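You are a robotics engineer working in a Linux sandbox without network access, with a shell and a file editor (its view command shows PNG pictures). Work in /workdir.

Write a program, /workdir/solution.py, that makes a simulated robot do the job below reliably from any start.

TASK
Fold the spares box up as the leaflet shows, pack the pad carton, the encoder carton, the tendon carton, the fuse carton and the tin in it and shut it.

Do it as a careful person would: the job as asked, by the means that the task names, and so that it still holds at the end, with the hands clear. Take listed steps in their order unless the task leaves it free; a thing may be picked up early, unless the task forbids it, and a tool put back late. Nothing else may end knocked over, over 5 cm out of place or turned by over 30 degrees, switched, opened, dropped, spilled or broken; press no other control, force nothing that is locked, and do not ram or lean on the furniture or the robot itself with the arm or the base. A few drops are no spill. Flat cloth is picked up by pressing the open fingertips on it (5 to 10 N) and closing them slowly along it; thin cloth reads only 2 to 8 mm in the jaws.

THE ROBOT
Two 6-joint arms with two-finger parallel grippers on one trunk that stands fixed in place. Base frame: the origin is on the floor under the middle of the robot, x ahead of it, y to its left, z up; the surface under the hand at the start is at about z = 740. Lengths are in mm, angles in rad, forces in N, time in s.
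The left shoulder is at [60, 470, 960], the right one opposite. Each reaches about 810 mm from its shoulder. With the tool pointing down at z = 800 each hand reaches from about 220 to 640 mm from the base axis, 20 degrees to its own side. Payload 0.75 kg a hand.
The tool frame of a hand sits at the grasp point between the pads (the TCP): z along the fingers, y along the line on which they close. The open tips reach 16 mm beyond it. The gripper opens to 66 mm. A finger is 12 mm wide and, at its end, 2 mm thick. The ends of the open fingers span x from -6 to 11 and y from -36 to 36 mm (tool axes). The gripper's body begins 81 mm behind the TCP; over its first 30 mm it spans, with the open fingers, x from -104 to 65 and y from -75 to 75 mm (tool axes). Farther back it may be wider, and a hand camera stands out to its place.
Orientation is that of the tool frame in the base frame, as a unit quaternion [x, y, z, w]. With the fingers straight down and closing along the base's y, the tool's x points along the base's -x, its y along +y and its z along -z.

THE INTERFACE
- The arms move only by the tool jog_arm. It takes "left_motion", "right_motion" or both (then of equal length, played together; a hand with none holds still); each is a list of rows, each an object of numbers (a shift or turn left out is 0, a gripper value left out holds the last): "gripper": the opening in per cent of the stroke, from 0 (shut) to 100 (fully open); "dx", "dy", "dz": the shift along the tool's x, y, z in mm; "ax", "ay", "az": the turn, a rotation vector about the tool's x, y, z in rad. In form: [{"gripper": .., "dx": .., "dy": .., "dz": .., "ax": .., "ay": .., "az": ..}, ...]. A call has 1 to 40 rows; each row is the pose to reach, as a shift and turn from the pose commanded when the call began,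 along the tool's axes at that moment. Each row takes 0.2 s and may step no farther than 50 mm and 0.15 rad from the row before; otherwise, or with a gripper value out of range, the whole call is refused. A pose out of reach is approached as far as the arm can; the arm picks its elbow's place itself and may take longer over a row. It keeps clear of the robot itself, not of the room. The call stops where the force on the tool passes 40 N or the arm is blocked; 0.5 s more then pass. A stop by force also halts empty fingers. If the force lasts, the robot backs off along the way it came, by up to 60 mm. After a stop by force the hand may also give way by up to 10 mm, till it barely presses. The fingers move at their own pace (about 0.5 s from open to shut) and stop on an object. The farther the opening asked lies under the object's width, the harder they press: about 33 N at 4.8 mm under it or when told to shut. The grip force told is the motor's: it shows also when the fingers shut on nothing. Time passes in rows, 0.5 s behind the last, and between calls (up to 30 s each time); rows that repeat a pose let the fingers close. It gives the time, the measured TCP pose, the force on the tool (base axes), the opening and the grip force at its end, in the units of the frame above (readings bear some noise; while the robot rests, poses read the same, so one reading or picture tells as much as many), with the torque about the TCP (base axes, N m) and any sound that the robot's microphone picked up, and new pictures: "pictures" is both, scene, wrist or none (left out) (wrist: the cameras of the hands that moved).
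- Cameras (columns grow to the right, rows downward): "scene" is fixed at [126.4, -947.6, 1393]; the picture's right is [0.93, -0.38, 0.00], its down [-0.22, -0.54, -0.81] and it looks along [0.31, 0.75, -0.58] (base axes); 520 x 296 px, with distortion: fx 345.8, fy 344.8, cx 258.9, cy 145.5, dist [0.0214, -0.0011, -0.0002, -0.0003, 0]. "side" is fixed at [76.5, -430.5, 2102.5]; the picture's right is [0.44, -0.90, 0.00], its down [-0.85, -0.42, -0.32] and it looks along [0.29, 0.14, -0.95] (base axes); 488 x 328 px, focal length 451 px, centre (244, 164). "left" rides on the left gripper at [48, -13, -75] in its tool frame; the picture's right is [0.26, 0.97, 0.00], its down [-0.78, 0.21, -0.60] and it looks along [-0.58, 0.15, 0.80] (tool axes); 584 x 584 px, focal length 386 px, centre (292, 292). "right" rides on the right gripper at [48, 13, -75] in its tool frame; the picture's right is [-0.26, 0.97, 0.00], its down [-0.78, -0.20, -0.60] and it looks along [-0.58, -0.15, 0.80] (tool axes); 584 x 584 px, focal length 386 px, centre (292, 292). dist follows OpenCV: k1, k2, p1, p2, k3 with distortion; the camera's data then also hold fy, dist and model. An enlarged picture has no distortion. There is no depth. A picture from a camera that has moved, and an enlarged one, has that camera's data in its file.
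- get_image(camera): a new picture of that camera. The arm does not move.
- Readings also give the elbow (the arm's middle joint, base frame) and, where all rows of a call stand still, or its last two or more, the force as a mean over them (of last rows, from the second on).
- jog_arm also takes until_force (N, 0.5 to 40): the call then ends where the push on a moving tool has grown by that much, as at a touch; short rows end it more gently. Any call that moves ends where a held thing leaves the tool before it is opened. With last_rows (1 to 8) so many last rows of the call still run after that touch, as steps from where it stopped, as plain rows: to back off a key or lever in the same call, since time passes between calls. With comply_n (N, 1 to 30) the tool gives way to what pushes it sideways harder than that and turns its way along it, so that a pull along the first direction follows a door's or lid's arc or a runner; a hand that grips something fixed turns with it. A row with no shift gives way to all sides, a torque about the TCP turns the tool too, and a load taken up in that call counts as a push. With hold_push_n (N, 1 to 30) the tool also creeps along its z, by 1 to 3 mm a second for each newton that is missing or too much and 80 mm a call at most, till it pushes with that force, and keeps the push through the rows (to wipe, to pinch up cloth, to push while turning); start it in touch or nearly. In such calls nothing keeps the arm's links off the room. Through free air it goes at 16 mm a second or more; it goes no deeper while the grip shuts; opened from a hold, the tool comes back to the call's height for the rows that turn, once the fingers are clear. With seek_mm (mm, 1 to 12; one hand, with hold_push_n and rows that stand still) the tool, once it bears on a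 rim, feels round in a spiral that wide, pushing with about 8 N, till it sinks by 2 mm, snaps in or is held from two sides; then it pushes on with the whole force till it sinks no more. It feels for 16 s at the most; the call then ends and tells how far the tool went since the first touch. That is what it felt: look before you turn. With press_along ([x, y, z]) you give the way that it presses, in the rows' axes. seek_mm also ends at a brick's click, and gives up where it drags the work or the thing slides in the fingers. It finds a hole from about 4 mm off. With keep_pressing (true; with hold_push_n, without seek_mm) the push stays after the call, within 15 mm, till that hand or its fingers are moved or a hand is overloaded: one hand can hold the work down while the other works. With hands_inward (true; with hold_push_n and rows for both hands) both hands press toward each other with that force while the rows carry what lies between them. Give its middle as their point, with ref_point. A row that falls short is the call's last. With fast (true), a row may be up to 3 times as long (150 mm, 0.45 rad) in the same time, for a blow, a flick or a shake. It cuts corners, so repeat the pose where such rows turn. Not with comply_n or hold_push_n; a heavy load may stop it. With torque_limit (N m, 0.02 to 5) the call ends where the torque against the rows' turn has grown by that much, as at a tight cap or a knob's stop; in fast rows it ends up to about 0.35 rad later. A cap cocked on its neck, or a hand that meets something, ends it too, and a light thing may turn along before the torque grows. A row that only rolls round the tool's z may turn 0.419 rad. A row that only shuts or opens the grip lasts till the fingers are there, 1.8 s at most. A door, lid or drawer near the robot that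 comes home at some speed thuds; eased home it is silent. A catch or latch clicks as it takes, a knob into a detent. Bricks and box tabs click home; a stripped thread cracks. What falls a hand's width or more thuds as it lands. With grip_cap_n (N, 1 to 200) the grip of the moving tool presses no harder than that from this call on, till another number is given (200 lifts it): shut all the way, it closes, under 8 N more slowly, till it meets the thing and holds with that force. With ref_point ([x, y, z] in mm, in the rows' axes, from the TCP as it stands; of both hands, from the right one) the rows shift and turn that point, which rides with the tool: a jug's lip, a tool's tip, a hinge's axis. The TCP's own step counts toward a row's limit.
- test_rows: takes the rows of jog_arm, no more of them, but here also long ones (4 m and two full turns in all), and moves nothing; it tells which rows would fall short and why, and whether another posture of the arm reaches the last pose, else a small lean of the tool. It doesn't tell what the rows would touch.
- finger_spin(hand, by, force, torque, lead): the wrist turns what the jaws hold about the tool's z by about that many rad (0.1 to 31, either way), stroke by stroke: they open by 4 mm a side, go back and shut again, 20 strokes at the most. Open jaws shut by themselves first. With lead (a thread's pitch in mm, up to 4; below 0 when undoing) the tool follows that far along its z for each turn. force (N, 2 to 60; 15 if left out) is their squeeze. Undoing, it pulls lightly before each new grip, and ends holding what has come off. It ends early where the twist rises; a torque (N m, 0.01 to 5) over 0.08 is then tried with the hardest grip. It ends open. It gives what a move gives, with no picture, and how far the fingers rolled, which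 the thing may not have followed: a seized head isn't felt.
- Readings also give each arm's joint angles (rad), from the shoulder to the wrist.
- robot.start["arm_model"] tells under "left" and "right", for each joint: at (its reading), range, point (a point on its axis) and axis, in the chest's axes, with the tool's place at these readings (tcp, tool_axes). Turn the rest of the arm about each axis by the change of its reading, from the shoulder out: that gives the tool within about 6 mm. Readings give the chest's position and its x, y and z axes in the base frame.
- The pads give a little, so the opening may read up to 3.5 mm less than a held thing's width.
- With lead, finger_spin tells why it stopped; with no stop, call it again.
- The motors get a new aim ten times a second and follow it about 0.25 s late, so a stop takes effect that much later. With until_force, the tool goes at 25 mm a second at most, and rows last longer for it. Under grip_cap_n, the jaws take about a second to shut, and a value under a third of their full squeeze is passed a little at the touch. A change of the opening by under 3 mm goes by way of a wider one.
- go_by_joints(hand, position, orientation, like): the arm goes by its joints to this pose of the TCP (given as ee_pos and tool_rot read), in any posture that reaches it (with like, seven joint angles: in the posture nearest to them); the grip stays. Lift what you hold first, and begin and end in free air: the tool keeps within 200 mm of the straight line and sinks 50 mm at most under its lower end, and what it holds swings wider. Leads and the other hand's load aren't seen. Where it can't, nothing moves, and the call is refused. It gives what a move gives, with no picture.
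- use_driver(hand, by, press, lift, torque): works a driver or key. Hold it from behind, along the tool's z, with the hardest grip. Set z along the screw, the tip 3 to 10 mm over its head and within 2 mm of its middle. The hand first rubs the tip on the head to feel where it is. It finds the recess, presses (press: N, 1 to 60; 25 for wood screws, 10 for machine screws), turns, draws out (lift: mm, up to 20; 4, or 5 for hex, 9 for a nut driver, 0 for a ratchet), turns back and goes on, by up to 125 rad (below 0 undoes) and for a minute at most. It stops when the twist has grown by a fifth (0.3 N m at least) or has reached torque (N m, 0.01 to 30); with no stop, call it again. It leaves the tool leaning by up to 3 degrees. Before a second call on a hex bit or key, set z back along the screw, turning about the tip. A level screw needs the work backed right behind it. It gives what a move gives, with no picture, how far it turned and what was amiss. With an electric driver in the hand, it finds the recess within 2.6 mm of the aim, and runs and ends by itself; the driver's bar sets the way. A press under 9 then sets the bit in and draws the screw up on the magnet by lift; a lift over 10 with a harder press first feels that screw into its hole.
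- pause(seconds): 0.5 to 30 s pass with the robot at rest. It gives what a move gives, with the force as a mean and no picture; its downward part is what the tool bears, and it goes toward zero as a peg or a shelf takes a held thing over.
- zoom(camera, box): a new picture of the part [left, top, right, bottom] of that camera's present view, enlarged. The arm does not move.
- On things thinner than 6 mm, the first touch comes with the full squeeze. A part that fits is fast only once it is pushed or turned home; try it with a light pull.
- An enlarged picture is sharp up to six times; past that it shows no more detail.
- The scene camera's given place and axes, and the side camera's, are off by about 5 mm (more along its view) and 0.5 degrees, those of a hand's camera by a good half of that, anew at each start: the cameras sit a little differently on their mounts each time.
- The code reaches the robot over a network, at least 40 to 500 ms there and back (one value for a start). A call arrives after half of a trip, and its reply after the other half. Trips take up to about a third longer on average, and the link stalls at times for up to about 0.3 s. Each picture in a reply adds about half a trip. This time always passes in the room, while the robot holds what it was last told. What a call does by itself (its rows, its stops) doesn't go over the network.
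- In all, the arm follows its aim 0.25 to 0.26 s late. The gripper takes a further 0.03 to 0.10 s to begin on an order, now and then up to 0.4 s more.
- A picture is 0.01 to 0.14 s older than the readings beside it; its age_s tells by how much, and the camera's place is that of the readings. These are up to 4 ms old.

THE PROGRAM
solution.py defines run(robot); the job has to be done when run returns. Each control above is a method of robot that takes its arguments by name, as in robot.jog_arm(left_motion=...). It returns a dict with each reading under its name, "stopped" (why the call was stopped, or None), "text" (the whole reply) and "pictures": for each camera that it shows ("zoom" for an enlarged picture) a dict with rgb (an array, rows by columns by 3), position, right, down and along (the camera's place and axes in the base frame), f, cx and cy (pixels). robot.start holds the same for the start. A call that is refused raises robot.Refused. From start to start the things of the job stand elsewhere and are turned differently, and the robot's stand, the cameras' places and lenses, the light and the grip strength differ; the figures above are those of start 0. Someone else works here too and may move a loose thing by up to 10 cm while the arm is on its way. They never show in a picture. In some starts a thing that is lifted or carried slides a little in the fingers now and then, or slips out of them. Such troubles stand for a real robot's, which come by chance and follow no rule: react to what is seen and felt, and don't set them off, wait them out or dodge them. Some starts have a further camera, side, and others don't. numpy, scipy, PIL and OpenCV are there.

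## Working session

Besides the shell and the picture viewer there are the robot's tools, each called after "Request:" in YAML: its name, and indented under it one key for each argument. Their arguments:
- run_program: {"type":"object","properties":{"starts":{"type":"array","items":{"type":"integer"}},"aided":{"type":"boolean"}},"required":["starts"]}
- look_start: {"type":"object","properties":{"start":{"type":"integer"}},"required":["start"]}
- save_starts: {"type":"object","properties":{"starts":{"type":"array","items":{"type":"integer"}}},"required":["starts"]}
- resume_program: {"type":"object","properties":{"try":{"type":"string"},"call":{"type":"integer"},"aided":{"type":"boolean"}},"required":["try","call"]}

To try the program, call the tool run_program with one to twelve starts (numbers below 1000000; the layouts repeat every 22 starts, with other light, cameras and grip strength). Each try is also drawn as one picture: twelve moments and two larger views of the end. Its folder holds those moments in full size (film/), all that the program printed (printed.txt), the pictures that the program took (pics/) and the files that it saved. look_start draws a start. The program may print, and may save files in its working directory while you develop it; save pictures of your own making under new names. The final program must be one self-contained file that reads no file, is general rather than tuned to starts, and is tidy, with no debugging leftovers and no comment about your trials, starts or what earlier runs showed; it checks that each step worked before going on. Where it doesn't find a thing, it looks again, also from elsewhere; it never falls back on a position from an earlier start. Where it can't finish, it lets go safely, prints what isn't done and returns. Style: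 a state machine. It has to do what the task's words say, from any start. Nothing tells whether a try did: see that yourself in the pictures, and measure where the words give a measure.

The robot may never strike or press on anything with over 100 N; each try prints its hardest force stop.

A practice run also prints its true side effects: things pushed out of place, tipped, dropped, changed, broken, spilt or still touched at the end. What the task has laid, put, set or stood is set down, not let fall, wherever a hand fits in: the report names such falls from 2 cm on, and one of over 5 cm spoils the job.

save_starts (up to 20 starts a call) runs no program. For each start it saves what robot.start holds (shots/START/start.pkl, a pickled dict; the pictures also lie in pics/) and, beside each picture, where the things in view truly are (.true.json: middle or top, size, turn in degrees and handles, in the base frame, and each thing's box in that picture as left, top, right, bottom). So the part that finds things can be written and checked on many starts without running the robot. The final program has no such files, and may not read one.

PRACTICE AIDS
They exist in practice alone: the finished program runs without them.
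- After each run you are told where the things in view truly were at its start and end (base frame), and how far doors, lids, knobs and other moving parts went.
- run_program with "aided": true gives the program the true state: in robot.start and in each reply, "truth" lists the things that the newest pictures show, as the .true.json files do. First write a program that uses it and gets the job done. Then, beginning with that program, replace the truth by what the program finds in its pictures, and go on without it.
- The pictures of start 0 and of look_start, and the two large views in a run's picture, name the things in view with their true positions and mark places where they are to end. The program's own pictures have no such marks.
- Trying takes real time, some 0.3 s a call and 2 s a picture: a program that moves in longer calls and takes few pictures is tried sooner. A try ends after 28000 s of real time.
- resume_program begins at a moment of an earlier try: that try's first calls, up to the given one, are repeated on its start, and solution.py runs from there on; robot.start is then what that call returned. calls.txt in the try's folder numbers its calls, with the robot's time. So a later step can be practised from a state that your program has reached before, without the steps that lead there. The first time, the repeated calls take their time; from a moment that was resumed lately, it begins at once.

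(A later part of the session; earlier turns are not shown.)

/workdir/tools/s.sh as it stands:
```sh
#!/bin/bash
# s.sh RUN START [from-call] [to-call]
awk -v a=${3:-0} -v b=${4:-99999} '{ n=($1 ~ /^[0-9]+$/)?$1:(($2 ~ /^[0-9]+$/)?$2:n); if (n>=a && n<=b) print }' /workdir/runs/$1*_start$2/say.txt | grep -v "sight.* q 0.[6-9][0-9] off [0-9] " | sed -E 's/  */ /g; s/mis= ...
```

View /workdir/out/a.png

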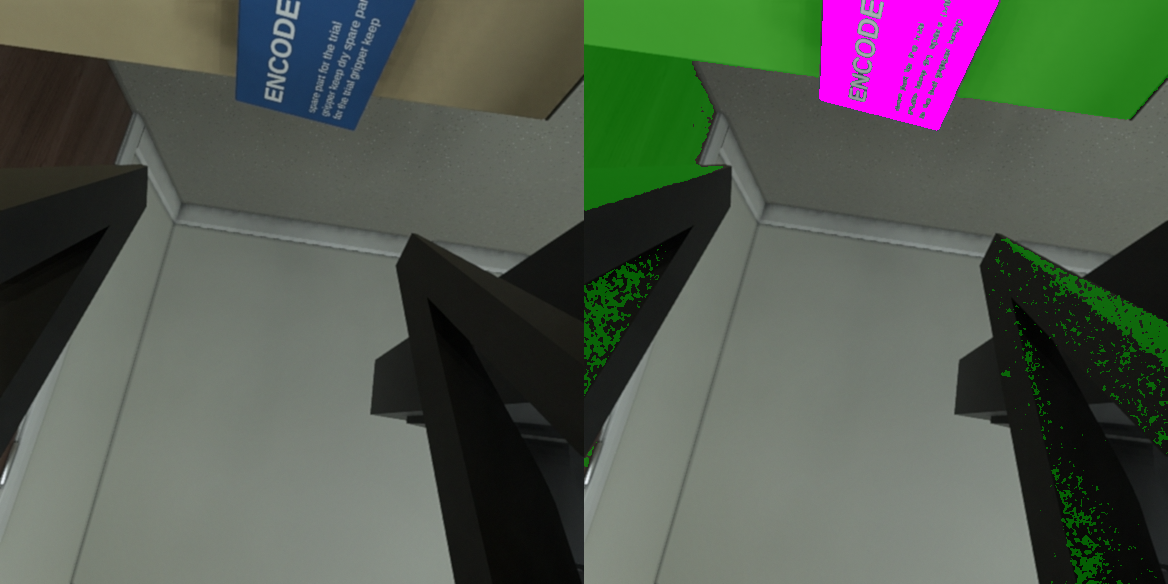

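```bash
cd /workdir; export OMP_NUM_THREADS=1 OPENBLAS_NUM_THREADS=1; cat src/z_dev.py; W=210 tools/s.sh 095 129 322 350 | head -70
```

```text
# ---------------------------------------------------------------- DEV ONLY
import pickle, base64, zlib, traceback, time as _time
np.set_printoptions(suppress=True, linewidth=250, precision=1)
STOP_AT = None; VERBOSE = (); SNAP = None
TN={('side',1):'left side',('side',-1):'right side','inner':'inner wall','rim':'wall top','front':'front wall','back':'back wall','lid':'lid','flap':'lid flap',('wing',1):'left lid wing',('wing',-1):'right lid wing',
    ('ear',1,1):'left front ear',('ear',-1,1):'right front ear',('ear',1,-1):'left back ear',('ear',-1,-1):'right back ear'}
def short(c): return c if isinstance(c,str) else c[0][0]+''.join('+' if k>0 else '-' for k in c[1:])
def say(*a):
    with open('say.txt', 'a') as f: print(*a, file=f)

class Spy:
    def __init__(s, robot, n0=0):
        s._r = robot; s.start = robot.start; s.Refused = robot.Refused; s.n = n0; s.log = []; s.truth = {}; s.fresh = {}; s.t = 0; s.job = None; s.last = {}
        s.note(robot.start)
    def note(s, r):
        s.fresh = {t['name'].replace('spares box ', ''): t for t in r.get('truth') or []}
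        s.truth.update(s.fresh); s.t = r.get('time_s', s.t); s.last.update({k: v for k, v in r.items() if k not in ('pictures', 'truth')})
    def __getattr__(s, name):
        f = getattr(s._r, name)
        def g(**kw):
            r = f(**kw); s.n += 1; s.note(r)
            if r.get('stopped'): say('  STOP', s.n, r['stopped'][:90], [r.get(a + '_contact_force') for a in ('left', 'right')])
            for l in r['text'].split('\n'):
                if l.startswith('heard') or 'out of reach' in l: say('  ', s.n, l[:200])
            return r
        return g

class DevJob(Job):
    op = ''
    def truebox(g):
        b = g.robot.truth.get('spares box'); return vec(b['centre'][0], b['centre'][1], wrap(np.radians(b['yaw'] + 180))) if b else None
    def true_angles(g):
        return {c: g.robot.fresh[n]['now'] for c, n in TN.items() if 'now' in g.robot.fresh.get(n, {})}
    def status(g):
        T = g.true_angles(); A = g.tracker.angles; S = dict(zip(CREASES, np.degrees(g.tracker.spread[3:17]))); tb = g.truebox()
        s = ' '.join(f"{short(c)}={A[c]:.0f}" + (f"~{S[c]:.0f}" if S[c] > 2.5 else '') + (f"({T[c]:.0f})" if c in T and abs(T[c] - A[c]) > 1.5 else '') for c in CREASES if abs(A[c]) > 2.5 or abs(T.get(c, 0)) > 2.5)
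        tilt = g.robot.fresh.get('spares box', {}).get('tilt')
        return f"box {g.tracker.place * (1, 1, 57.3)}" + (f" err {(g.tracker.place - tb) * (1, 1, 57.3)}" if tb is not None else '') + (f' TILT {tilt}' if tilt and tilt > 1 else '') + ' ' + s
    def fit(g, views, search=True):
        before = g.tracker.x.copy(), g.tracker.cov.astype(np.float32); ok = super().fit(views, search); mis = [g.tracker.mismatch(v) for v in views]
        g.robot.log.append(dict(n=g.robot.n, views=[(v.camera, v.n, getattr(v, 'motors', None)) for v in views], search=search, before=before, after=g.tracker.x.copy(), mis=mis, truth=g.true_angles(), box=g.truebox(), op=g.op))
        say(f"   {g.robot.n} look {''.join(v.camera[0] for v in views)} mis={mis}", g.status()); return ok
    def view(g, arm=None, picture=None):
        v = super().view(arm, picture); v.n = 0 if picture else g.robot.n; return v
    def sight(g, arm, item):
        off = super().sight(arm, item); t = g.robot.truth.get(item.name)
        say(f"   {g.robot.n} sight {item.name} {item.place * (1, 1, 57.3)} q {item.q:.2f} off {off:.0f}", '' if not t else f"err {item.place[:2] - t['centre'][:2]} {(np.degrees(item.place[2]) - t['yaw'] + 90) % 180 - 90:.0f}"); return off
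    def check_contents(g):
        ok = super().check_contents(); B = np.linalg.inv(g.tracker.box)
        say('   contents', *[f"{i.name[:3]} {i.q:.2f} {carry(B, (*i.place[:2], 0))[:2] if i.packed else ''}" for i in g.items]); return ok
    def spot(g, item, views):
        ok = super().spot(item, views); t = g.robot.truth.get(item.name); say(f"   spot {item.name[:3]} {item.q:.2f}", item.place[:2] if ok else '', t['centre'][:2] if t else ''); return ok
    def tell(g, arm, tag=''):
        B = np.linalg.inv(g.tracker.box); p = B @ arm.pose; a = B @ arm.aimed; r = g.robot.last; b = g.robot.fresh.get('spares box', {})
        say(f"     {g.robot.n} {arm.name[0]} {tag} {f'[other w={g.other(arm).width} g={r.get(g.other(arm).name + "_grasp_force")}]' if g.other(arm).busy and g.other(arm).width > 1 else ''} at {p[:3, 3]} d {(p - a)[:3, 3]} w={arm.width}/{arm.opening:.0f} g={r.get(arm.name + '_grasp_force')} |", ' '.join(f'{short(c)}={v:.1f}' if c in ('front', 'rim', 'inner') else f'{short(c)}={v:.0f}' for c, v in g.true_angles().items() if abs(v) > 2.5), b.get('centre', ''), b.get('tilt', ''))
    def play(g, arm, track, free=True, **options):
        try: super().play(arm, track, free, **options)
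        finally:
            if g.op in VERBOSE or 'all' in VERBOSE: g.tell(arm, 'free' if free else '')
            if g.op == 'tip_up' and 'pinch' in VERBOSE and not free and arm.aimed[2, 3] < TABLE + 30:
                F = np.linalg.inv(g.tracker.box @ crease_frame(g.st.crease)); p = F @ arm.pose; j = p[:3, 1] * np.sign(p[1, 1]); b = g.robot.fresh.get('spares box', {})
                sh = (F[:3, :3] @ vec(*(g.truebox() - g.tracker.place)[:2], 0))[1]
                say(f"     {g.robot.n} in {(p[:3, 3] - j * arm.width / 2)[1:] - (sh, 0)} out {(p[:3, 3] + j * arm.width / 2)[1:] - (sh, 0)} tilt {slope(j[1:]):.1f} moved {sh:.0f} w={arm.width}/{arm.opening:.0f} g={g.robot.last.get(arm.name + '_grasp_force')} push {g.pushed:.0f} read {F[:3, :3] @ g.robot.last[arm.name + '_contact_force']} a={g.true_angles().get(g.st.crease)}")
    def follow(g, arm, steps, **options):
        if g.op in VERBOSE and len(steps[-1]) > 2 and len(steps) < 3: say('        F', np.linalg.inv(g.tracker.box)[:3, :3] @ steps[-1][2])
        g.pushed = -steps[-1][2][2] if len(steps[-1]) > 2 else 0
        super().follow(arm, steps, **options)
    def easiest(g, plans):
        c = super().easiest(plans); s = c[0] if isinstance(c, tuple) else c
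        g.st = s
        if isinstance(s, Stance): say(f"     stance {s.arm.name[0]} {short(s.crease)} {s.station} {s.roll:.0f}", c[1] if isinstance(c, tuple) else '')
        elif g.op in VERBOSE: say('     way', c)
        return c
    def snap(g):
        d = {k: v for k, v in g.__dict__.items() if k not in ('st', 'robot', 'cameras', 'left', 'right', 'tracker', 'table', 'items')}
        items = [{k: v for k, v in i.__dict__.items() if k in ('place', 'base', 'packed', 'refuted')} for i in g.items]
        pickle.dump(dict(n=g.robot.n, own=d, items=items, start=g.robot.start0, **{k: getattr(g, k).__dict__ for k in ('left', 'right', 'tracker', 'table')}), open(f'snap_{g.robot.n:03d}_{g.state}.pkl', 'wb'))
        pickle.dump(g.robot.log, open('log.pkl', 'wb'))

_find = Item.find
def _f(s, *a, **k):
    p, s.q = _find(s, *a, **k); return p, s.q
Item.find = _f
def _state(name):
    def f(g):
        g.snap()
        if STOP_AT and STOP_AT(g): raise SystemExit
        return getattr(Job, name)(g)
    return f
def _op(name):
    def f(g, *a, **k):
        say(f"{g.robot.n} t={g.robot.t:.0f} {g.state} {name}", *[x.name if hasattr(x, 'name') else f'{x.arm.name[0]} {x.item.name} lean {x.cost * 15:.0f}' if isinstance(x, Grasp) else x for x in a if not callable(x)])
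        old, g.op = g.op, name
        try: return getattr(Job, name)(g, *a, **k)
        except Trouble as e: say('  TROUBLE', g.robot.n, name, e); raise
        finally: g.op = old
    return f
for _n in Job.STEPS: setattr(DevJob, _n, _state(_n))
for _n in 'calibrate survey withdraw search transfer hold tip_up stand overfold slide fold_ear lift_front roll_front raise_back lift_lid tuck_flap press_lid'.split(): setattr(DevJob, _n, _op(_n))

def experiment(g): g.run()

def run(robot):
    st = pickle.loads(zlib.decompress(base64.b64decode(SNAP))) if SNAP else None
    spy = Spy(robot, st['n'] if st else 0); now = spy.start
    if st: spy.start = st['start']
    spy.start0 = {k: v for k, v in spy.start.items() if k not in ('truth', 'text')}
    spy.start0['pictures'] = {k: dict(p, rgb=np.zeros((584, 584, 3), np.uint8) if k in ('left', 'right') else None) for k, p in spy.start['pictures'].items()}
    if not st: open('start0.z', 'wb').write(zlib.compress(pickle.dumps(spy.start0)))
    spy.start0['pictures'] = {k: dict(p, rgb=None) for k, p in spy.start0['pictures'].items()}
    if st: spy.start = dict(spy.start, pictures={k: dict(p, rgb=np.zeros((584, 584, 3), np.uint8)) for k, p in spy.start['pictures'].items()})
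    g = DevJob(spy)
    if st:
        g.__dict__.update(st['own'])
        for k in ('left', 'right', 'tracker', 'table'): getattr(g, k).__dict__.update(st[k])
        for i, d in zip(g.items, st['items']): i.__dict__.update(d)
    t0 = _time.time()
    try: experiment(g)
    except SystemExit: pass
    except Exception: say('\n'.join(l for l in traceback.format_exc().split('\n') if '~~' not in l and '^^' not in l)[-900:])
    finally:
        g.snap(); say('END', g.robot.n, g.state, f't={g.robot.t:.0f} real={_time.time() - t0:.0f} cpu={_time.process_time():.0f}', g.status())
 322 r free [other w=8.4 g=11.3] at [-72.3 83.4 108.4] d [0.2 2.4 1.4] w=0/0 g=23.7 | s+=88 s-=88 inner=119.9 rim=59.5 front=90.5 [362, -43]
 323 l at [20.5 84.4 4.1] d [0.5 1.6 -4.9] w=13.4/13 g=1.7 | s+=88 s-=88 inner=118 rim=56.4 front=90.2 [362, -41]
 STOP 324 stopped in row 2 (left hand): the held thing left the tool; the commanded pose is now the [[-13.2, 14.1, 2.2], [-0.9, -3.9, -0.6]]
 327 l at [21.4 84.9 4.5] d [1.4 2.1 -4.5] w=9.8/9 g=3.3 | s+=88 s-=88 inner=119.7 rim=58.9 front=90.5 [363, -42]
 328 r free [other w=9.9 g=2.6] at [-54.6 82.9 70.] d [0.4 -0.1 2.] w=0/0 g=24.3 | s+=88 s-=88 inner=119.5 rim=59.3 front=90.5 [362, -42]
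 329 r free [other w=9.9 g=3] at [-54.4 80.9 65.] d [0.6 -2.1 -3.] w=0/0 g=24.1 | s+=88 s-=88 inner=119.4 rim=59.3 front=90.5 [362, -42]
 330 r free [other w=9.9 g=2.8] at [-56.6 84.2 70.1] d [-1.6 1.2 2.1] w=0/0 g=24 | s+=88 s-=88 inner=119.4 rim=59.3 front=90.5 [362, -42]
 331 r free [other w=9.9 g=3.5] at [-55.1 81.8 65.2] d [-0.1 -1.2 -2.8] w=0/0 g=24.5 | s+=88 s-=88 inner=119.4 rim=59.3 front=90.5 [362, -42]
 332 r [other w=9.9 g=2.9] at [-54.5 79.5 56.7] d [0.5 -3.5 -0.3] w=0/0 g=24.6 | s+=88 s-=88 inner=119.4 rim=59.3 front=90.5 [362, -42]
 333 r [other w=9.4 g=2.2] at [-53.9 80.5 56.] d [1.1 -2.5 2.] w=0/0 g=24.7 | s+=88 s-=88 inner=117 rim=62.4 front=90.4 [362, -41]
 STOP 334 stopped in row 4 (left hand): the held thing left the tool; the commanded pose is now the [[-14.4, 15.5, 0.9], [1.7, 3.7, 1.5]]
 334 heard: click, click
 336 l at [23.6 85.2 7.4] d [3.6 2.4 -1.6] w=8.4/9 g=13.7 | s+=89 s-=89 inner=101.2 rim=79.2 front=89.7 [362, -42]
 338 r [other w=12.7 g=0.6] at [-52.3 79.7 54.4] d [2.7 -3.3 0.4] w=0/0 g=24.4 | s+=89 s-=89 inner=101.3 rim=78.3 front=90.1 [362, -43]
 339 r [other w=8.6 g=14.3] at [-52.4 82.5 64.6] d [2.6 -0.5 -1.4] w=0/0 g=24.2 | s+=89 s-=89 inner=101.8 rim=78.5 front=89.8 [362, -44]
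 340 r free [other w=8.6 g=14.9] at [-75. 80.1 106.5] d [-1. -0.9 -3.5] w=0/0 g=24.5 | s+=89 s-=89 inner=103.2 rim=77.2 front=89.9 [362, -44]
 341 r free [other w=8.6 g=14.6] at [-32. -359.1 216.9] d [-1.1 -2.4 -3.1] w=0/0 g=24.5 | s+=88 s-=88 inner=107.1 rim=73.1 front=90 [363, -44]
 342 l at [20. 84.6 25.9] d [0. -0.6 -0.7] w=65.9/66 g=0 | s+=83 s-=83 inner=69.3 rim=43 front=52.6 [360, -42]
 343 l free at [21.3 92.7 117.4] d [1.3 -2.4 0.8] w=65.9/66 g=0.1 | s+=83 s-=83 inner=69.1 rim=42.9 front=52.4 [360, -43]
 344 look l mis=[255] box [363.1 -11.9 1.8] err [3.1 31.1 -0.2] front=89(52) rim=78(43) inner=102(69) s+=89(83) s-=89(83)
344 t=657 lid_flaps slide [385. -42. -0.]
 stance r s- 0 0 1
 347 look r mis=[130] box [356.3 -15.9 1.8] err [-3.7 27.1 -0.2] front=90(52) rim=78(43) inner=102(69) s+=89(83) s-=89(83)
```

```bash
cd /workdir; cat src/b_arm.py | sed -n 120,320p
```

```text
        return self.chain(q)[0]

    def ik(self, tip, margin=0.03):
        """The joints for a hand pose, elbow up and wrist bent down; None where it is out of reach."""
        reach = carry(tip, -TIP[:3, 3] - Z * self.hand) - self.shoulder
        span = np.linalg.norm(reach)
        if not 150 < span < self.upper + self.fore - 4:
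            return None
        heading = np.arctan2(reach[1], reach[0])
        lift = np.arccos((self.upper ** 2 + span ** 2 - self.fore ** 2) / (2 * self.upper * span))
        bend = np.arccos((span ** 2 - self.upper ** 2 - self.fore ** 2) / (2 * self.upper * self.fore))
        q1 = np.arccos(reach[2] / span) - lift - self.crank
        q2 = bend + self.crank
        m = (rot(Z * heading) @ rot(Y * (q1 + q2 - np.pi / 2))).T @ tip[:3, :3] @ FORWARD.T
        q = vec(self.sign * heading, q1, q2, self.sign * np.arctan2(m[1, 0], -m[2, 0]),
                np.arccos(np.clip(m[0, 0], -1, 1)), self.sign * np.arctan2(m[0, 1], m[0, 2]))
        motors = q - self.zero
        margin = margin * vec(1, 0.25, 1, 1, 1, 1)
        inside = (motors > self.limits[:, 0] + margin).all() and (motors < self.limits[:, 1] - margin).all()
        return q if inside and q[4] > 0.2 else None

    def solve(self, tip):
        q = self.ik(tip, margin=0.0)
        if q is None:
            raise OutOfReach(f"the {self.name} hand can't reach {np.round(tip[:3, 3])}")
        return q

    def sag(self, q):
        """How far the arm's weight turns each joint from its command."""
        tip, axes, points = self.chain(q)
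        shoulder, elbow, wrist = points[1:4]
        outer = 0.73 * (0.3 * elbow + 0.7 * wrist) + 0.72 * (0.55 * wrist + 0.45 * tip[:3, 3])
        inner = 0.8 * (0.28 * shoulder + 0.72 * elbow)
        lever = np.cross(axes[1], Z) * 9.81e-3
        return SAG * vec(0, (inner + outer - 2.25 * shoulder) @ lever, (outer - 1.45 * elbow) @ lever, 0, 0, 0)

    def command(self, q):
        """The TCP pose to command so that the joints come to rest at q."""
        drive = np.clip(self.drive + self.effort / PLAY * 6, -1, 1)
        return self.fk(q - self.zero - self.sag(q) - self.bias + PLAY * drive + self.effort) @ pose(-TIP[:3, 3])

    def pushing(self, q, force, point=None):
        """The effort with which the hand, at the joints q, exerts the force at the point or its tips."""
        tip, axes, pivots = self.chain(q)
        return np.cross(axes, (tip[:3, 3] if point is None else point) - pivots) @ force * 1e-3 / STIFFNESS

    def resisting(self, shift):
        """The force that would make the hand give way by this shift."""
        tip, axes, pivots = self.chain(self.goal)
        levers = np.cross(axes, tip[:3, 3] - pivots)
        return np.linalg.solve(levers.T @ (levers * 1e-3 / STIFFNESS[:, None]), shift)

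    def strain(self, poses):
        """How awkward it is to pass through these poses; infinite if it can't be done."""
        joints = []
        for tip in poses:
            joints.append(self.ik(tip, margin=0.1))
            if (joints[-1] is None or joints[-1][4] < 0.28 or np.abs(joints[-1] - joints[-2:][0]).max() > 2
                    or off_trunk(carry(tip, HULL)) < 6):
                return np.inf
        q = np.array(joints)
        span = np.abs(self.upper + self.fore * np.exp(1j * (q[:, 2] - self.crank)))
        return np.max((np.maximum(span - 520, 0) / 35) ** 2 + (np.maximum(330 - span, 0) / 25) ** 2
                      + (np.maximum(0.5 - q[:, 4], 0) / 0.2) ** 2 + (q[:, 5] / 2.4) ** 6)

    def line(self, poses, speed, spin):
        """Joint vectors, one a row, that lead from the last goal straight through the poses."""
        out, here, q = [], self.aimed, self.goal
        for there in poses:
            length, angle = apart(here, there)
            count = max(1, int(np.ceil(max(length / speed, angle / spin) * 5 - 1e-6)))
            for i in range(1, count + 1):
                following = self.solve(blend(here, there, i / count))
                if np.abs(following - q).max() > 1.0:
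                    raise OutOfReach(f"the {self.name} wrist would have to flip")
                out += self.sweep(q, following)
                q = following
            here = there
        return out

    @staticmethod
    def sweep(start, end):
        """Joint vectors, one a row, that lead evenly from start to end."""
        count = max(1, int(np.ceil(np.abs((end - start) / JOINT_STEP).max())))
        return list(start + np.outer(np.arange(1, count + 1) / count, end - start))


class Hands:
    """Moves the arms, making up for their joints' sag and dead band."""

    def __init__(self, robot):
        self.robot = robot
        self.left, self.right = Arm(robot.start, "left"), Arm(robot.start, "right")
        self.clicks = 0

    def other(self, arm):
        return self.left if arm is self.right else self.right

    def call(self, control, **arguments):
        try:
            reply = getattr(self.robot, control)(**arguments)
        except self.robot.Refused as refusal:
            raise Trouble(f"{control} was refused: {refusal}") from None
        for arm in (self.left, self.right):
            if arm.name + "_ee_pos" in reply:
                arm.read(reply)
        self.clicks += sum(line.count("click") for line in reply["text"].splitlines() if line.startswith("heard"))
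        return reply

    def anchor(self, arm):
        """Makes the commanded pose known, by commanding the pose that the arm is in."""
        arm.goal, arm.drive, arm.effort = arm.joints, np.zeros(6), np.zeros(6)
        arm.told = arm.command(arm.goal)
        try:
            if self.call("go_by_joints", hand=arm.name, position=arm.told[:3, 3].tolist(),
                         orientation=Rotation.from_matrix(arm.told[:3, :3]).as_quat().tolist())["stopped"]:
                arm.told = arm.tcp
        except Trouble:
            arm.told = arm.tcp

    def play(self, arm, track, free=True, **options):
        """Plays (joints, opening, effort), one a row; `free` tells that the hand touches nothing."""
        if arm.told is None:
            self.anchor(arm)
        pending, last = [], arm.joints if free else arm.goal
        for q, opening, arm.effort in track:
            arm.drive = np.clip(arm.drive + (q - last) / 0.002, -1, 1)
            pending.append((arm.command(q), opening))
            last = q
        arm.goal, arm.opening, _ = track[-1]
        while pending:
            rows, here = [], arm.told
            for there, opening in pending:
                parts = int(np.divide(apart(here, there), (48, 0.145)).max()) + 1
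                rows += [(blend(here, there, k / parts), opening) for k in range(1, parts + 1)]
                here = there
            origin, arm.told, pending = np.linalg.inv(arm.told), rows[:40][-1][0], rows[40:]
            motion = [self.row(origin @ there, opening) for there, opening in rows[:40]]
            reply = self.call("jog_arm", **{arm.name + "_motion": motion}, **options)
            fault = reply["stopped"] or "out of reach" * ("out of reach" in reply["text"])
            if "held thing" in fault and arm.load is None:          # card slides between the fingers as it folds
                row = re.search(r"row (\d+)", fault)
                pending = rows[(int(row[1]) if row else len(motion)) - 1:]
                self.reanchor(self.other(arm))
                if self.other(arm).busy:
                    self.grip(self.other(arm), self.other(arm).opening)
                self.reanchor(arm)
            elif fault:
                for each in (self.left, self.right):                # a stop resets the commands of both
                    each.told, each.goal = None, each.joints
                raise Trouble(fault)

    def reanchor(self, arm):
        """Anchors an arm after a stop, keeping its plan."""
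        planned = arm.goal, arm.drive, arm.effort
        self.anchor(arm)
        arm.goal, arm.drive, arm.effort = planned

    @staticmethod
    def row(step, opening):
        values = [*step[:3, 3], *rotvec(step[:3, :3]), np.clip(100 * opening / STROKE, 0, 100)]
        return dict(zip(("dx", "dy", "dz", "ax", "ay", "az", "gripper"), map(float, values)))

    def move(self, arm, poses, opening=None, speed=120.0, spin=0.6, free=True, **options):
        """Leads a hand straight through the poses, at `speed` mm and `spin` rad a second at most."""
        opening = arm.opening if opening is None else opening
        self.play(arm, [(q, opening, np.zeros(6)) for q in arm.line(poses, speed, spin)], free, **options)

    def follow(self, arm, steps, **options):
        """Leads a hand, in touch with its work, through (pose, opening[, force[, point]]), one a row."""
        track = []
        for there, opening, *push in steps:
            q = arm.solve(there)
            track.append((q, opening, arm.pushing(q, *push) if push else np.zeros(6)))
        self.play(arm, track, False, **options)

    def steer(self, arm, steps, most, force, gain=0.6):
        """Leads a hand through (pose, opening), pushing with what it takes, up to `most` N; gives that force."""
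        for i in range(0, len(steps), 2):
            self.follow(arm, [(there, opening, force) for there, opening in steps[i:i + 2]])
            miss = (arm.aimed - arm.pose)[:3, 3]
            if np.linalg.norm(miss) > 16:
                raise Trouble(f"something holds the {arm.name} hand off its path")
            force = force + gain * arm.resisting(miss)
            force = force * most / max(np.linalg.norm(force), most)
        return force

    def settle(self, arm, within=1.5):
        """In free air, corrects the hand until it is that near its goal."""
        for _ in range(3):
            miss = arm.joints - arm.goal
            if apart(arm.pose, arm.aimed)[0] < within and np.abs(miss).max() < 0.012:
                break
            arm.bias += 0.5 * np.clip(miss, -0.012, 0.012) * (np.abs(arm.drive) > 0.9)
            self.play(arm, [(arm.goal, arm.opening, arm.effort)])

    def grip(self, arm, opening, **options):
        self.play(arm, [(arm.goal, opening, arm.effort)] * 2, False, **options)

    def lift(self, arm, height, **options):
        self.move(arm, [shifted(arm.aimed, Z * height)], **options)
```

```bash
cd /workdir; for s in 116 117 91 123 87 127; do echo "== $s"; grep -v "held thing" runs/095_start$s/say.txt | grep -B9 "has not got" | cut -c1-190 | sed 's/  */ /g' | grep -v stance | sed -E 's/(s\+|s-|e\+\+|e\+-|e-\+|e--|rim|inner|front)=(8|9|10|7)[0-9.]+(~[0-9]+)?(\([0-9]+\))? //g'; done | head -110
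```

```text
== 116
 461 look r mis=[0] box [389. -36.7 -1.1] err [ 2. -0.7 -0.1] flap=33(31) w+=90 w-=90
461 t=1022 fold_lid_flaps stand flap 105
 462 r free at [ -1.2 -312.6 78.7] d [-1.2 0.8 -1.3] w=65.8/66 g=0.0 | flap=31 w+=90 w-=90 [387.0, -36.0, 742.0] 0
 463 look r mis=[0] box [388.6 -36.4 -1.1] err [ 1.6 -0.4 -0.1] flap=32 w+=91 w-=90
 464 r free at [ -0.2 -313.7 12.8] d [-0.2 -0. -1.2] w=65.8/66 g=0.0 | flap=31 w+=90 w-=90 [387.0, -36.0, 742.0] 0
 465 r free at [ -0.8 -313.8 3.3] d [-0.8 -0.1 -0.7] w=65.9/66 g=0.1 | flap=31 w+=90 w-=90 [387.0, -36.0, 741.0] 0
 466 r at [ 3.8 -301.2 27.7] d [3.8 0.1 3.1] w=6.8/0 g=5.7 | flap=70 w+=90 w-=90 [388.0, -27.0, 741.0] 0
 467 r at [ 3.9 -301.1 27.7] d [3.9 0.2 3.1] w=6.8/0 g=5.3 | flap=70 w+=90 w-=90 [388.0, -27.0, 741.0] 0
 TROUBLE 467 stand the right hand has not got the card
== 117
 417 look r mis=[0] box [388.8 -43.6 -0.9] err [1.8 1.4 0.1] flap=33 w+=93 w-=90
417 t=854 fold_lid_flaps stand flap 105
 418 r free at [ -0. -312.5 78.5] d [-0. 0.9 -1.5] w=66.1/66 g=0.1 | flap=32 w+=94 w-=91 [387.0, -45.0, 742.0] 0
 419 look r mis=[0] box [390. -44.2 -1. ] err [3. 0.8 0. ] flap=33 w+=94 w-=90
 420 r free at [ -1.2 -313.4 13. ] d [-1.2 -0.1 -1. ] w=66.1/66 g=0.2 | flap=32 w+=94 w-=91 [387.0, -45.0, 742.0] 0
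 421 r free at [ -1.1 -313.4 2.9] d [-1.1 -0.1 -1.1] w=66.1/66 g=0.1 | flap=32 w+=94 w-=91 [387.0, -45.0, 742.0] 0
 422 r at [ 2.4 -300.5 26.4] d [2.4 0.8 2.2] w=7.6/0 g=5.0 | flap=68 w+=94 w-=91 [388.0, -34.0, 741.0] 0
 423 r at [ 2.6 -300.4 26.4] d [2.6 0.9 2.3] w=7.6/0 g=4.8 | flap=68 w+=94 w-=91 [388.0, -34.0, 741.0] 0
 TROUBLE 423 stand the right hand has not got the card
--
 436 look r mis=[0] box [390.7 -29.1 -0.7] err [2.7 1.9 0.3] flap=35 w+=93 w-=90
436 t=883 fold_lid_flaps stand flap 105
 437 r free at [ 1.4 -311.3 80.3] d [1.4 1.2 0.3] w=65.7/66 g=0.0 | flap=36 w+=94 w-=91 [388.0, -31.0, 742.0] 0
 438 look r mis=[0] box [391.5 -29.6 -0.7] err [3.5 1.4 0.3] flap=36 w+=94 w-=90
 439 r free at [ -1.7 -311.9 13.1] d [-1.7 0.1 -0.9] w=65.7/66 g=0.0 | flap=36 w+=94 w-=91 [388.0, -31.0, 742.0] 0
 440 r free at [ -0.3 -312.9 2.7] d [-0.3 -0.8 -1.3] w=65.6/66 g=0.1 | flap=36 w+=94 w-=91 [388.0, -31.0, 742.0] 0
 441 r at [ 3.7 -299.8 25.4] d [3.7 1.5 3.1] w=5.9/0 g=3.9 | flap=75 w+=94 w-=91 [391.0, -23.0, 742.0] 0
 442 r at [ 3.8 -299.7 25.3] d [3.8 1.6 3.1] w=5.9/0 g=3.6 | flap=75 w+=94 w-=91 [391.0, -23.0, 742.0] 0
 TROUBLE 442 stand the right hand has not got the card
== 91
397 t=750 fold_lid_flaps stand ('wing', -1) 120
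 398 r free at [ -88.8 -216.9 77.4] d [-0.5 -1.9 -2.6] w=65.3/66 g=0.1 | w-=35 [389.0, -47.0, 742.0] 0
 399 look r mis=[0] box [383.6 -46.4 -1.2] err [-5.4 0.6 -0.2] w-=36
 400 r free at [ -89.7 -215.5 12.3] d [-1.8 -0.5 -1.7] w=65.3/66 g=0.0 | w-=35 [389.0, -47.0, 742.0] 0
 401 r free at [ -87.5 -214.5 15.3] d [0.4 0.5 1.3] w=65.3/66 g=0.0 | w-=35 [389.0, -47.0, 742.0] 0
 402 r free at [ -88.5 -216.5 3.4] d [-0.6 -1.5 -0.6] w=65.3/66 g=0.1 | w-=35 [389.0, -47.0, 742.0] 0
 403 r at [ -75.8 -214.4 21.5] d [ 0.6 0.6 -1.1] w=7.0/0 g=5.8 | w-=72 [396.0, -44.0, 742.0] 0
 404 r at [ -75.6 -214.3 21.6] d [ 0.8 0.7 -1. ] w=7.0/0 g=5.7 | w-=72 [396.0, -44.0, 742.0] 0
 TROUBLE 404 stand the right hand has not got the card
--
 517 look r mis=[0] box [380.3 -37.9 -3.3] err [-3.7 1.1 -0.3] flap=31(29) w+=93 w-=89
517 t=983 fold_lid_flaps stand flap 105
 518 r free at [ 1.4 -315.7 82.4] d [ 1.4 -1.6 2.4] w=65.9/66 g=0.0 | flap=29 w+=92 w-=89 [384.0, -39.0, 742.0] 0
 519 look r mis=[0] box [380.2 -38.1 -3.3] err [-3.8 0.9 -0.3] flap=31 w+=93 w-=89
 520 r free at [ -0.2 -314.3 13. ] d [-0.2 -0.1 -1. ] w=65.9/66 g=0.0 | flap=29 w+=92 w-=89 [384.0, -39.0, 742.0] 0
 521 r free at [ -0.2 -314.2 3.7] d [-0.2 0. -0.3] w=65.9/66 g=0.0 | flap=29 w+=92 w-=89 [384.0, -39.0, 742.0] 0
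 522 r at [ 2.3 -301.2 27.4] d [2.3 0.1 1.9] w=7.2/0 g=5.6 | flap=68 w+=92 w-=89 [388.0, -29.0, 742.0] 0
 523 r at [ 2.5 -301.1 27.4] d [2.5 0.2 1.9] w=7.2/0 g=5.8 | flap=68 w+=92 w-=89 [388.0, -28.0, 742.0] 0
 TROUBLE 523 stand the right hand has not got the card
== 123
 111 look r mis=[0] box [ 283.1 -158. -33. ] err [ 2.1 4. -0. ] s+=45
 120 look r mis=[0] box [372.7 -41.5 0. ] err [2.7 4.5 0. ] s+=47
120 t=228 fold_sides slide [385. -42. 0.]
 122 look r mis=[0] box [371.6 -41.4 0.3] err [1.6 4.6 0.3] s+=46
 130 look r mis=[0] box [371.1 -45.5 1. ] err [1.1 2.5 1. ] s+=46
130 t=244 fold_sides slide [385. -42. 0.]
 132 look r mis=[0] box [371.7 -43.2 0.8] err [1.7 4.8 0.8] s+=46
 TROUBLE 136 slide the right hand has not got the card
--
 188 look r mis=[0] box [375.3 -40.1 0.5] err [0.3 5.9 0.5] s+=49 s-=44
188 t=362 fold_sides stand ('side', -1) 135
 189 r free at [-93. -17.9 79.8] d [ 1.4 0.1 -0.2] w=65.9/66 g=0.1 | s+=49 s-=43 [375.0, -46.0, 741.0] 0
 190 look r mis=[0] box [375.9 -38.8 0.5] err [0.9 7.2 0.5] s+=49 s-=44
 191 r free at [-94.5 -17.5 16.9] d [-0.1 0.5 -0.3] w=65.9/66 g=0.1 | s+=49 s-=43 [375.0, -46.0, 741.0] 0
 192 r free at [-94.6 -17.7 6.8] d [-0.2 0.3 -0.4] w=65.9/66 g=0.1 | s+=49 s-=43 [375.0, -46.0, 741.0] 0
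 193 r at [-81.5 -16.3 23.8] d [-0.1 1.7 0.2] w=8.1/0 g=3.3 | s+=49 [382.0, -43.0, 744.0] 2
 194 r at [-81.2 -16.2 23.8] d [0.2 1.8 0.2] w=8.1/0 g=3.2 | s+=49 [382.0, -43.0, 744.0] 2
 TROUBLE 194 stand the right hand has not got the card
--
 449 look r mis=[0] box [384.3 -44. -1. ] err [ 0.3 5. -0. ] w-=40
449 t=921 fold_lid_flaps stand ('wing', -1) 120
 450 r free at [ -84.2 -213.8 82.7] d [1.9 1.2 2.7] w=65.7/66 g=0.1 | w-=39 [384.0, -49.0, 742.0] 0
 451 look r mis=[0] box [383.7 -44.1 -1. ] err [-0.3 4.9 -0. ] w-=40
 452 r free at [ -85.8 -215.7 12.8] d [ 0.1 -0.7 -1.2] w=65.7/66 g=0.0 | w-=39 [384.0, -49.0, 742.0] 0
 453 r free at [ -84.7 -214.3 4.2] d [1.2 0.7 0.2] w=65.7/66 g=0.1 | w-=39 [384.0, -49.0, 742.0] 0
 454 r at [ -75.8 -211.9 21.8] d [0.6 3.1 1.7] w=7.2/0 g=7.4 | w-=70 [392.0, -46.0, 742.0] 0
 455 r at [ -75.7 -211.8 21.8] d [0.7 3.2 1.7] w=7.2/0 g=7.1 | w-=70 [392.0, -46.0, 742.0] 0
 TROUBLE 455 stand the right hand has not got the card
== 87
 72 look r mis=[0] box [417.6 -54. -28.8] err [-1.4 1. 0.2] s-=33
72 t=157 fold_sides stand ('side', -1) 135
 73 r free at [-100.5 -16.3 81.1] d [-0. 1.7 1.1] w=66.0/66 g=0.1 | s-=32 [419.0, -55.0, 741.0] 0
 74 look r mis=[0] box [418. -54.6 -28.8] err [-1. 0.4 0.2] s-=32
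 75 r free at [-100.9 -18.7 14.5] d [-0.3 -0.7 0.5] w=66.0/66 g=0.0 | s-=32 [419.0, -55.0, 741.0] 0
 76 r free at [-100.8 -18.1 4.3] d [-0.3 -0.1 0.3] w=66.0/66 g=0.0 | s-=32 [419.0, -55.0, 741.0] 0
 77 r at [-83.2 -16.5 30.2] d [-1.8 1.5 1.9] w=7.9/0 g=5.9 | [426.0, -59.0, 744.0] 2
 78 r at [-83. -16.2 30.7] d [-1.6 1.8 2.4] w=7.8/0 g=5.3 | [426.0, -59.0, 745.0] 2
 TROUBLE 78 stand the right hand has not got the card
== 127
 62 look r mis=[0] box [454.5 -52.2 -14.9] err [ 2.5 -2.2 -0.9] s-=25
 64 in [-16.2 3.7] out [49.8 3.8] tilt 0.0 moved 3 w=66.0/66 g=0.3 push 6 read [ 0.4 0.5 16.4] a=24.6
 65 in [-16.7 3.5] out [40.9 3.2] tilt -0.2 moved 4 w=57.6/53 g=6.2 push 14 read [-1.5 0.2 22.8] a=24.6
 66 in [-16.6 3.6] out [36.4 17.2] tilt 14.4 moved 4 w=54.7/41 g=5.4 push 14 read [-10.8 8.4 23.8] a=43.8
 67 in [-16.2 4.7] out [17. 36.7] tilt 43.9 moved 3 w=46.1/41 g=7.7 push 14 read [-13.9 11.9 26.7] a=81.7
 71 look r mis=[0] box [457.9 -51.3 -15. ] err [ 2.9 -2.3 -1. ] s-=43
71 t=145 fold_sides slide [397. -42. 0.]
 73 look r mis=[0] box [458. -51.3 -15. ] err [ 3. -2.3 -1. ] s-=43
 TROUBLE 77 slide the right hand has not got the card
77 t=155 fold_sides withdraw
80 t=162 fold_sides survey
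 86 look srl mis=[0, 0, 0] box [474.7 -55.8 -15.6] err [ 2.7 -2.8 -0.6] s-=43
86 t=171 fold_sides slide [397. -42. 0.]
 89 look r mis=[0] box [475.1 -55.8 -15.6] err [ 3.1 -2.8 -0.6] s-=43
 TROUBLE 93 slide the right hand has not got the card
```

```bash
cd /workdir; for d in runs/095_start*; do grep -v "held thing" $d/say.txt | awk '/ stand /{name=$5 $6; f=1} f&&/ [lr]  +at /{print name, $0; f=0}' | sed -E 's/  */ /g; s/\|.*\[([^]]*)\] *([0-9]*)$/| \1 \2/' | cut -c1-120; done | awk '{print}' | sed -E 's/at \[[^]]*\] //' | sort | awk '{printf "%s;  ", $0; if (NR%2==0) print ""}' | cut -c1-200 | head -60
```

```text
('side',-1) 105 r d [1.5 0.5 1.3] w=2.9/0 g=14.1 | 423.0, -40.0, 745.0 2;  ('side',-1) 113 r d [-0.9 0.7 -0.5] w=3.7/0 g=8.0 | 443.0, -114.0, 744.0 2;  
('side',-1) 118 r d [ 0.1 0.8 -0.1] w=3.3/0 g=7.1 | 411.0, -41.0, 743.0 1;  ('side',-1) 119 r d [0. 0.9 0.3] w=1.8/0 g=33.2 | 396.0, -46.0, 742.0 0;  
('side',-1) 120 r d [0.1 0.8 2.3] w=2.3/0 g=21.2 | 496.0, -36.0, 743.0 1;  ('side',-1) 133 r d [ 2.5 -0.3 -0.7] w=2.4/0 g=21.9 | 417.0, -223.0, 742.0 0;  
('side',-1) 152 r d [0.8 0.8 0.3] w=1.9/0 g=21.3 | 403.0, -42.0, 744.0 1;  ('side',-1) 166 r d [1.3 1.4 1. ] w=2.9/0 g=13.0 | 385.0, -42.0, 745.0 2;  
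('side',-1) 181 r d [3.4 0.9 3. ] w=3.6/0 g=9.1 | 397.0, -37.0, 744.0 1;  ('side',-1) 193 r d [-0.1 1.7 0.2] w=8.1/0 g=3.3 | 382.0, -43.0, 744.0 2;  
('side',-1) 209 r d [1.1 1.8 1.1] w=2.1/0 g=28.1 | 395.0, -42.0, 745.0 2;  ('side',-1) 65 r d [-0.5 1.9 2.2] w=3.7/0 g=8.4 | 403.0, -63.0, 743.0 1;  
('side',-1) 77 r d [-1.8 1.5 1.9] w=7.9/0 g=5.9 | 426.0, -59.0, 744.0 2;  ('side',-1) 93 r d [-0.5 1. 1.3] w=3.5/0 g=9.7 | 433.0, -67.0, 746.0 2;  
('side',-1) 96 r d [0.5 0.7 1. ] w=2.5/0 g=21.5 | 464.0, -94.0, 742.0 0;  ('side',1) 120 r d [-0. -2.3 -2. ] w=3.2/0 g=8.0 | 358.0, -43.0, 744.0 2;  
('side',1) 146 r d [-0.5 0.9 -1.9] w=2.4/0 g=14.1 | 358.0, -41.0, 744.0 2;  ('side',1) 164 r d [ 4.2 -0. 4.4] w=3.5/0 g=8.2 | 364.0, -40.0, 741.0 0;  
('side',1) 164 r d [-1.4 -0.7 -2. ] w=1.9/0 g=21.9 | 361.0, -40.0, 744.0 1;  ('side',1) 170 r d [-1.2 -0.7 -1.8] w=1.9/0 g=27.8 | 354.0, -36.0, 745.0 3;  
('side',1) 170 r d [2. 0.8 1.6] w=3.4/0 g=11.6 | 361.0, -41.0, 741.0 0;  ('side',1) 173 r d [ 0.2 -1.4 -1.8] w=2.4/0 g=14.8 | 354.0, -38.0, 745.0 2;  
('side',1) 196 r d [-0.8 0.2 -0.5] w=3.8/0 g=7.0 | 359.0, -37.0, 743.0 1;  ('side',1) 214 r d [-0.5 -0.5 -0.1] w=1.9/0 g=29.9 | 363.0, -41.0, 742.0 0;  
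('side',1) 223 r d [ 0.3 -1.7 0. ] w=3.8/0 g=6.8 | 353.0, -42.0, 741.0 0;  ('side',1) 239 r d [-0.1 0. -1.1] w=4.0/0 g=4.3 | 360.0, -41.0, 743.0 1;  
('side',1) 259 r d [ 1.6 -0.9 1.8] w=4.4/0 g=5.5 | 357.0, -48.0, 741.0 0;  ('wing',-1) 328 r d [3.5 3.3 1.9] w=1.8/0 g=29.4 | 398.0, -34.0, 742.0 0;  
('wing',-1) 346 r d [3.6 4.3 5.9] w=1.6/0 g=33.2 | 394.0, -38.0, 742.0 0;  ('wing',-1) 355 r d [3. 1.7 1.8] w=2.0/0 g=33.3 | 387.0, -36.0, 742.0 0;  
('wing',-1) 362 r d [2.7 2.4 1.1] w=3.3/0 g=21.8 | 392.0, -35.0, 741.0 0;  ('wing',-1) 396 r d [1.3 0.2 0.4] w=3.4/0 g=11.7 | 382.0, -37.0, 742.0 0;  
('wing',-1) 402 r d [ 0.9 1.7 -0.6] w=3.3/0 g=11.3 | 384.0, -35.0, 742.0 0;  ('wing',-1) 403 r d [ 0.6 0.6 -1.1] w=7.0/0 g=5.8 | 396.0, -44.0, 742.0 0;  
('wing',-1) 414 r d [-0.9 4.6 2.8] w=2.4/0 g=7.8 | 385.0, -63.0, 742.0 0;  ('wing',-1) 423 r d [0.4 1.3 0.1] w=3.5/0 g=10.8 | 400.0, -43.0, 742.0 0;  
('wing',-1) 454 r d [0.6 3.1 1.7] w=7.2/0 g=7.4 | 392.0, -46.0, 742.0 0;  ('wing',-1) 458 r d [4.8 5. 3.2] w=1.8/0 g=29.9 | 398.0, -33.0, 742.0 0;  
('wing',-1) 472 r d [1.4 3.8 3.9] w=2.0/0 g=28.8 | 395.0, -44.0, 742.0 0;  ('wing',-1) 508 r d [4.2 2.1 2.1] w=2.2/0 g=22.4 | 390.0, -35.0, 742.0 0;  
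('wing',-1) 639 r d [ 0.6 2.3 -0.7] w=2.1/0 g=20.8 | 388.0, -40.0, 742.0 0;  ('wing',1) 359 r d [0.1 0. 1.1] w=1.8/0 g=29.2 | 402.0, -33.0, 742.0 0;  
('wing',1) 388 r d [ 0. -0.8 1.6] w=1.9/0 g=33.1 | 389.0, -37.0, 742.0 0;  ('wing',1) 397 r d [-1.6 0.6 1.3] w=2.9/0 g=22.0 | 389.0, -35.0, 742.0 0;  
('wing',1) 401 r d [0. 0.9 0.2] w=2.0/0 g=33.5 | 384.0, -37.0, 743.0 1;  ('wing',1) 438 r d [ 1. -1.9 0.5] w=2.1/0 g=24.4 | 381.0, -36.0, 744.0 1;  
('wing',1) 488 r d [1.3 0.3 1. ] w=1.9/0 g=32.4 | 385.0, -39.0, 744.0 2;  ('wing',1) 497 r d [-0.5 0.6 2.5] w=3.0/0 g=8.8 | 391.0, -62.0, 744.0 2;  
('wing',1) 516 r d [-0.9 -0. 1.1] w=2.0/0 g=28.5 | 382.0, -47.0, 742.0 0;  ('wing',1) 542 r d [-0.3 -2.2 1.2] w=2.9/0 g=21.8 | 391.0, -35.0, 741.0 0;  
flap105 390 r d [ 4.5 -0. 4.1] w=2.8/0 g=10.7 | 403.0, -35.0, 742.0 0;  flap105 422 r d [2.4 0.8 2.2] w=7.6/0 g=5.0 | 388.0, -34.0, 741.0 0;  
flap105 429 r d [4.2 1.1 4.4] w=2.2/0 g=22.0 | 392.0, -38.0, 742.0 0;  flap105 435 r d [3.2 2.4 3.2] w=4.6/0 g=6.0 | 383.0, -33.0, 742.0 0;  
flap105 441 r d [3.7 1.5 3.1] w=5.9/0 g=3.9 | 391.0, -23.0, 742.0 0;  flap105 466 r d [3.8 0.1 3.1] w=6.8/0 g=5.7 | 388.0, -27.0, 741.0 0;  
flap105 470 r d [3.2 1.4 3. ] w=1.8/0 g=32.8 | 386.0, -39.0, 741.0 0;  flap105 472 r d [3.7 0.9 3.8] w=4.2/0 g=8.7 | 378.0, -34.0, 742.0 0;  
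flap105 518 r d [2.5 1.6 2.5] w=2.4/0 g=10.9 | 388.0, -38.0, 742.0 0;  flap105 522 r d [2.3 0.1 1.9] w=7.2/0 g=5.6 | 388.0, -29.0, 742.0 0;  
flap105 540 r d [4.9 2.8 4.9] w=3.1/0 g=10.8 | 389.0, -32.0, 742.0 0;  flap105 551 r d [3.9 0.8 4.2] w=3.7/0 g=11.7 | 381.0, -47.0, 742.0 0;  
flap105 562 r d [2. 1.4 1.8] w=1.8/0 g=24.5 | 394.0, -40.0, 742.0 0;  flap105 566 r d [3.3 1.2 5.3] w=3.5/0 g=11.1 | 383.0, -57.0, 742.0 0;  
flap105 580 r d [ 2. -0.1 2.7] w=2.0/0 g=22.0 | 396.0, -36.0, 742.0 0;  flap105 703 r d [2.9 3.6 3.5] w=2.5/0 g=21.1 | 394.0, -41.0, 741.0 0;  
```

```bash
cd /workdir; grep -n "^46[4-8] \|^ *46[4-8] " runs/095_start116/calls.txt | cut -c1-300; grep -n -B3 -A3 " 466 " runs/095_start116/say.txt | cut -c1-200; grep -c "held thing" runs/095_start*/say.txt
```

```text
464:464 1027.1 s jog_arm
465:465 1028.4 s jog_arm
466:466 1031.9 s jog_arm
467:467 1033.2 s jog_arm
468:468 1034.6 s jog_arm
290-   463 look r mis=[0] box [388.6 -36.4  -1.1] err [ 1.6 -0.4 -0.1] front=89 rim=78 inner=102 flap=32 s+=89 e++=90 e+-=84 w+=91 s-=89 e-+=90 e--=85 w-=90
291-     464 r free  at [  -0.2 -313.7   12.8] d [-0.2 -0.  -1.2] w=65.8/66 g=0.0 | flap=31 w+=90 w-=90 e+-=86 e--=86 [387.0, -36.0, 742.0] 0
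292-     465 r free  at [  -0.8 -313.8    3.3] d [-0.8 -0.1 -0.7] w=65.9/66 g=0.1 | flap=31 w+=90 w-=90 e+-=86 e--=86 [387.0, -36.0, 741.0] 0
293:     466 r   at [   3.8 -301.2   27.7] d [3.8 0.1 3.1] w=6.8/0 g=5.7 | flap=70 w+=90 w-=90 e+-=85 e--=85 [388.0, -27.0, 741.0] 0
294-     467 r   at [   3.9 -301.1   27.7] d [3.9 0.2 3.1] w=6.8/0 g=5.3 | flap=70 w+=90 w-=90 e+-=85 e--=85 [388.0, -27.0, 741.0] 0
295-  TROUBLE 467 stand the right hand has not got the card
296-467 t=1033 fold_lid_flaps withdraw
runs/095_start116/say.txt:1
runs/095_start117/say.txt:3
runs/095_start118/say.txt:4
runs/095_start119/say.txt:1
runs/095_start123/say.txt:9
runs/095_start125/say.txt:7
runs/095_start126/say.txt:3
runs/095_start127/say.txt:11
runs/095_start129/say.txt:8
runs/095_start87/say.txt:2
runs/095_start91/say.txt:12
runs/095_start92/say.txt:9
```

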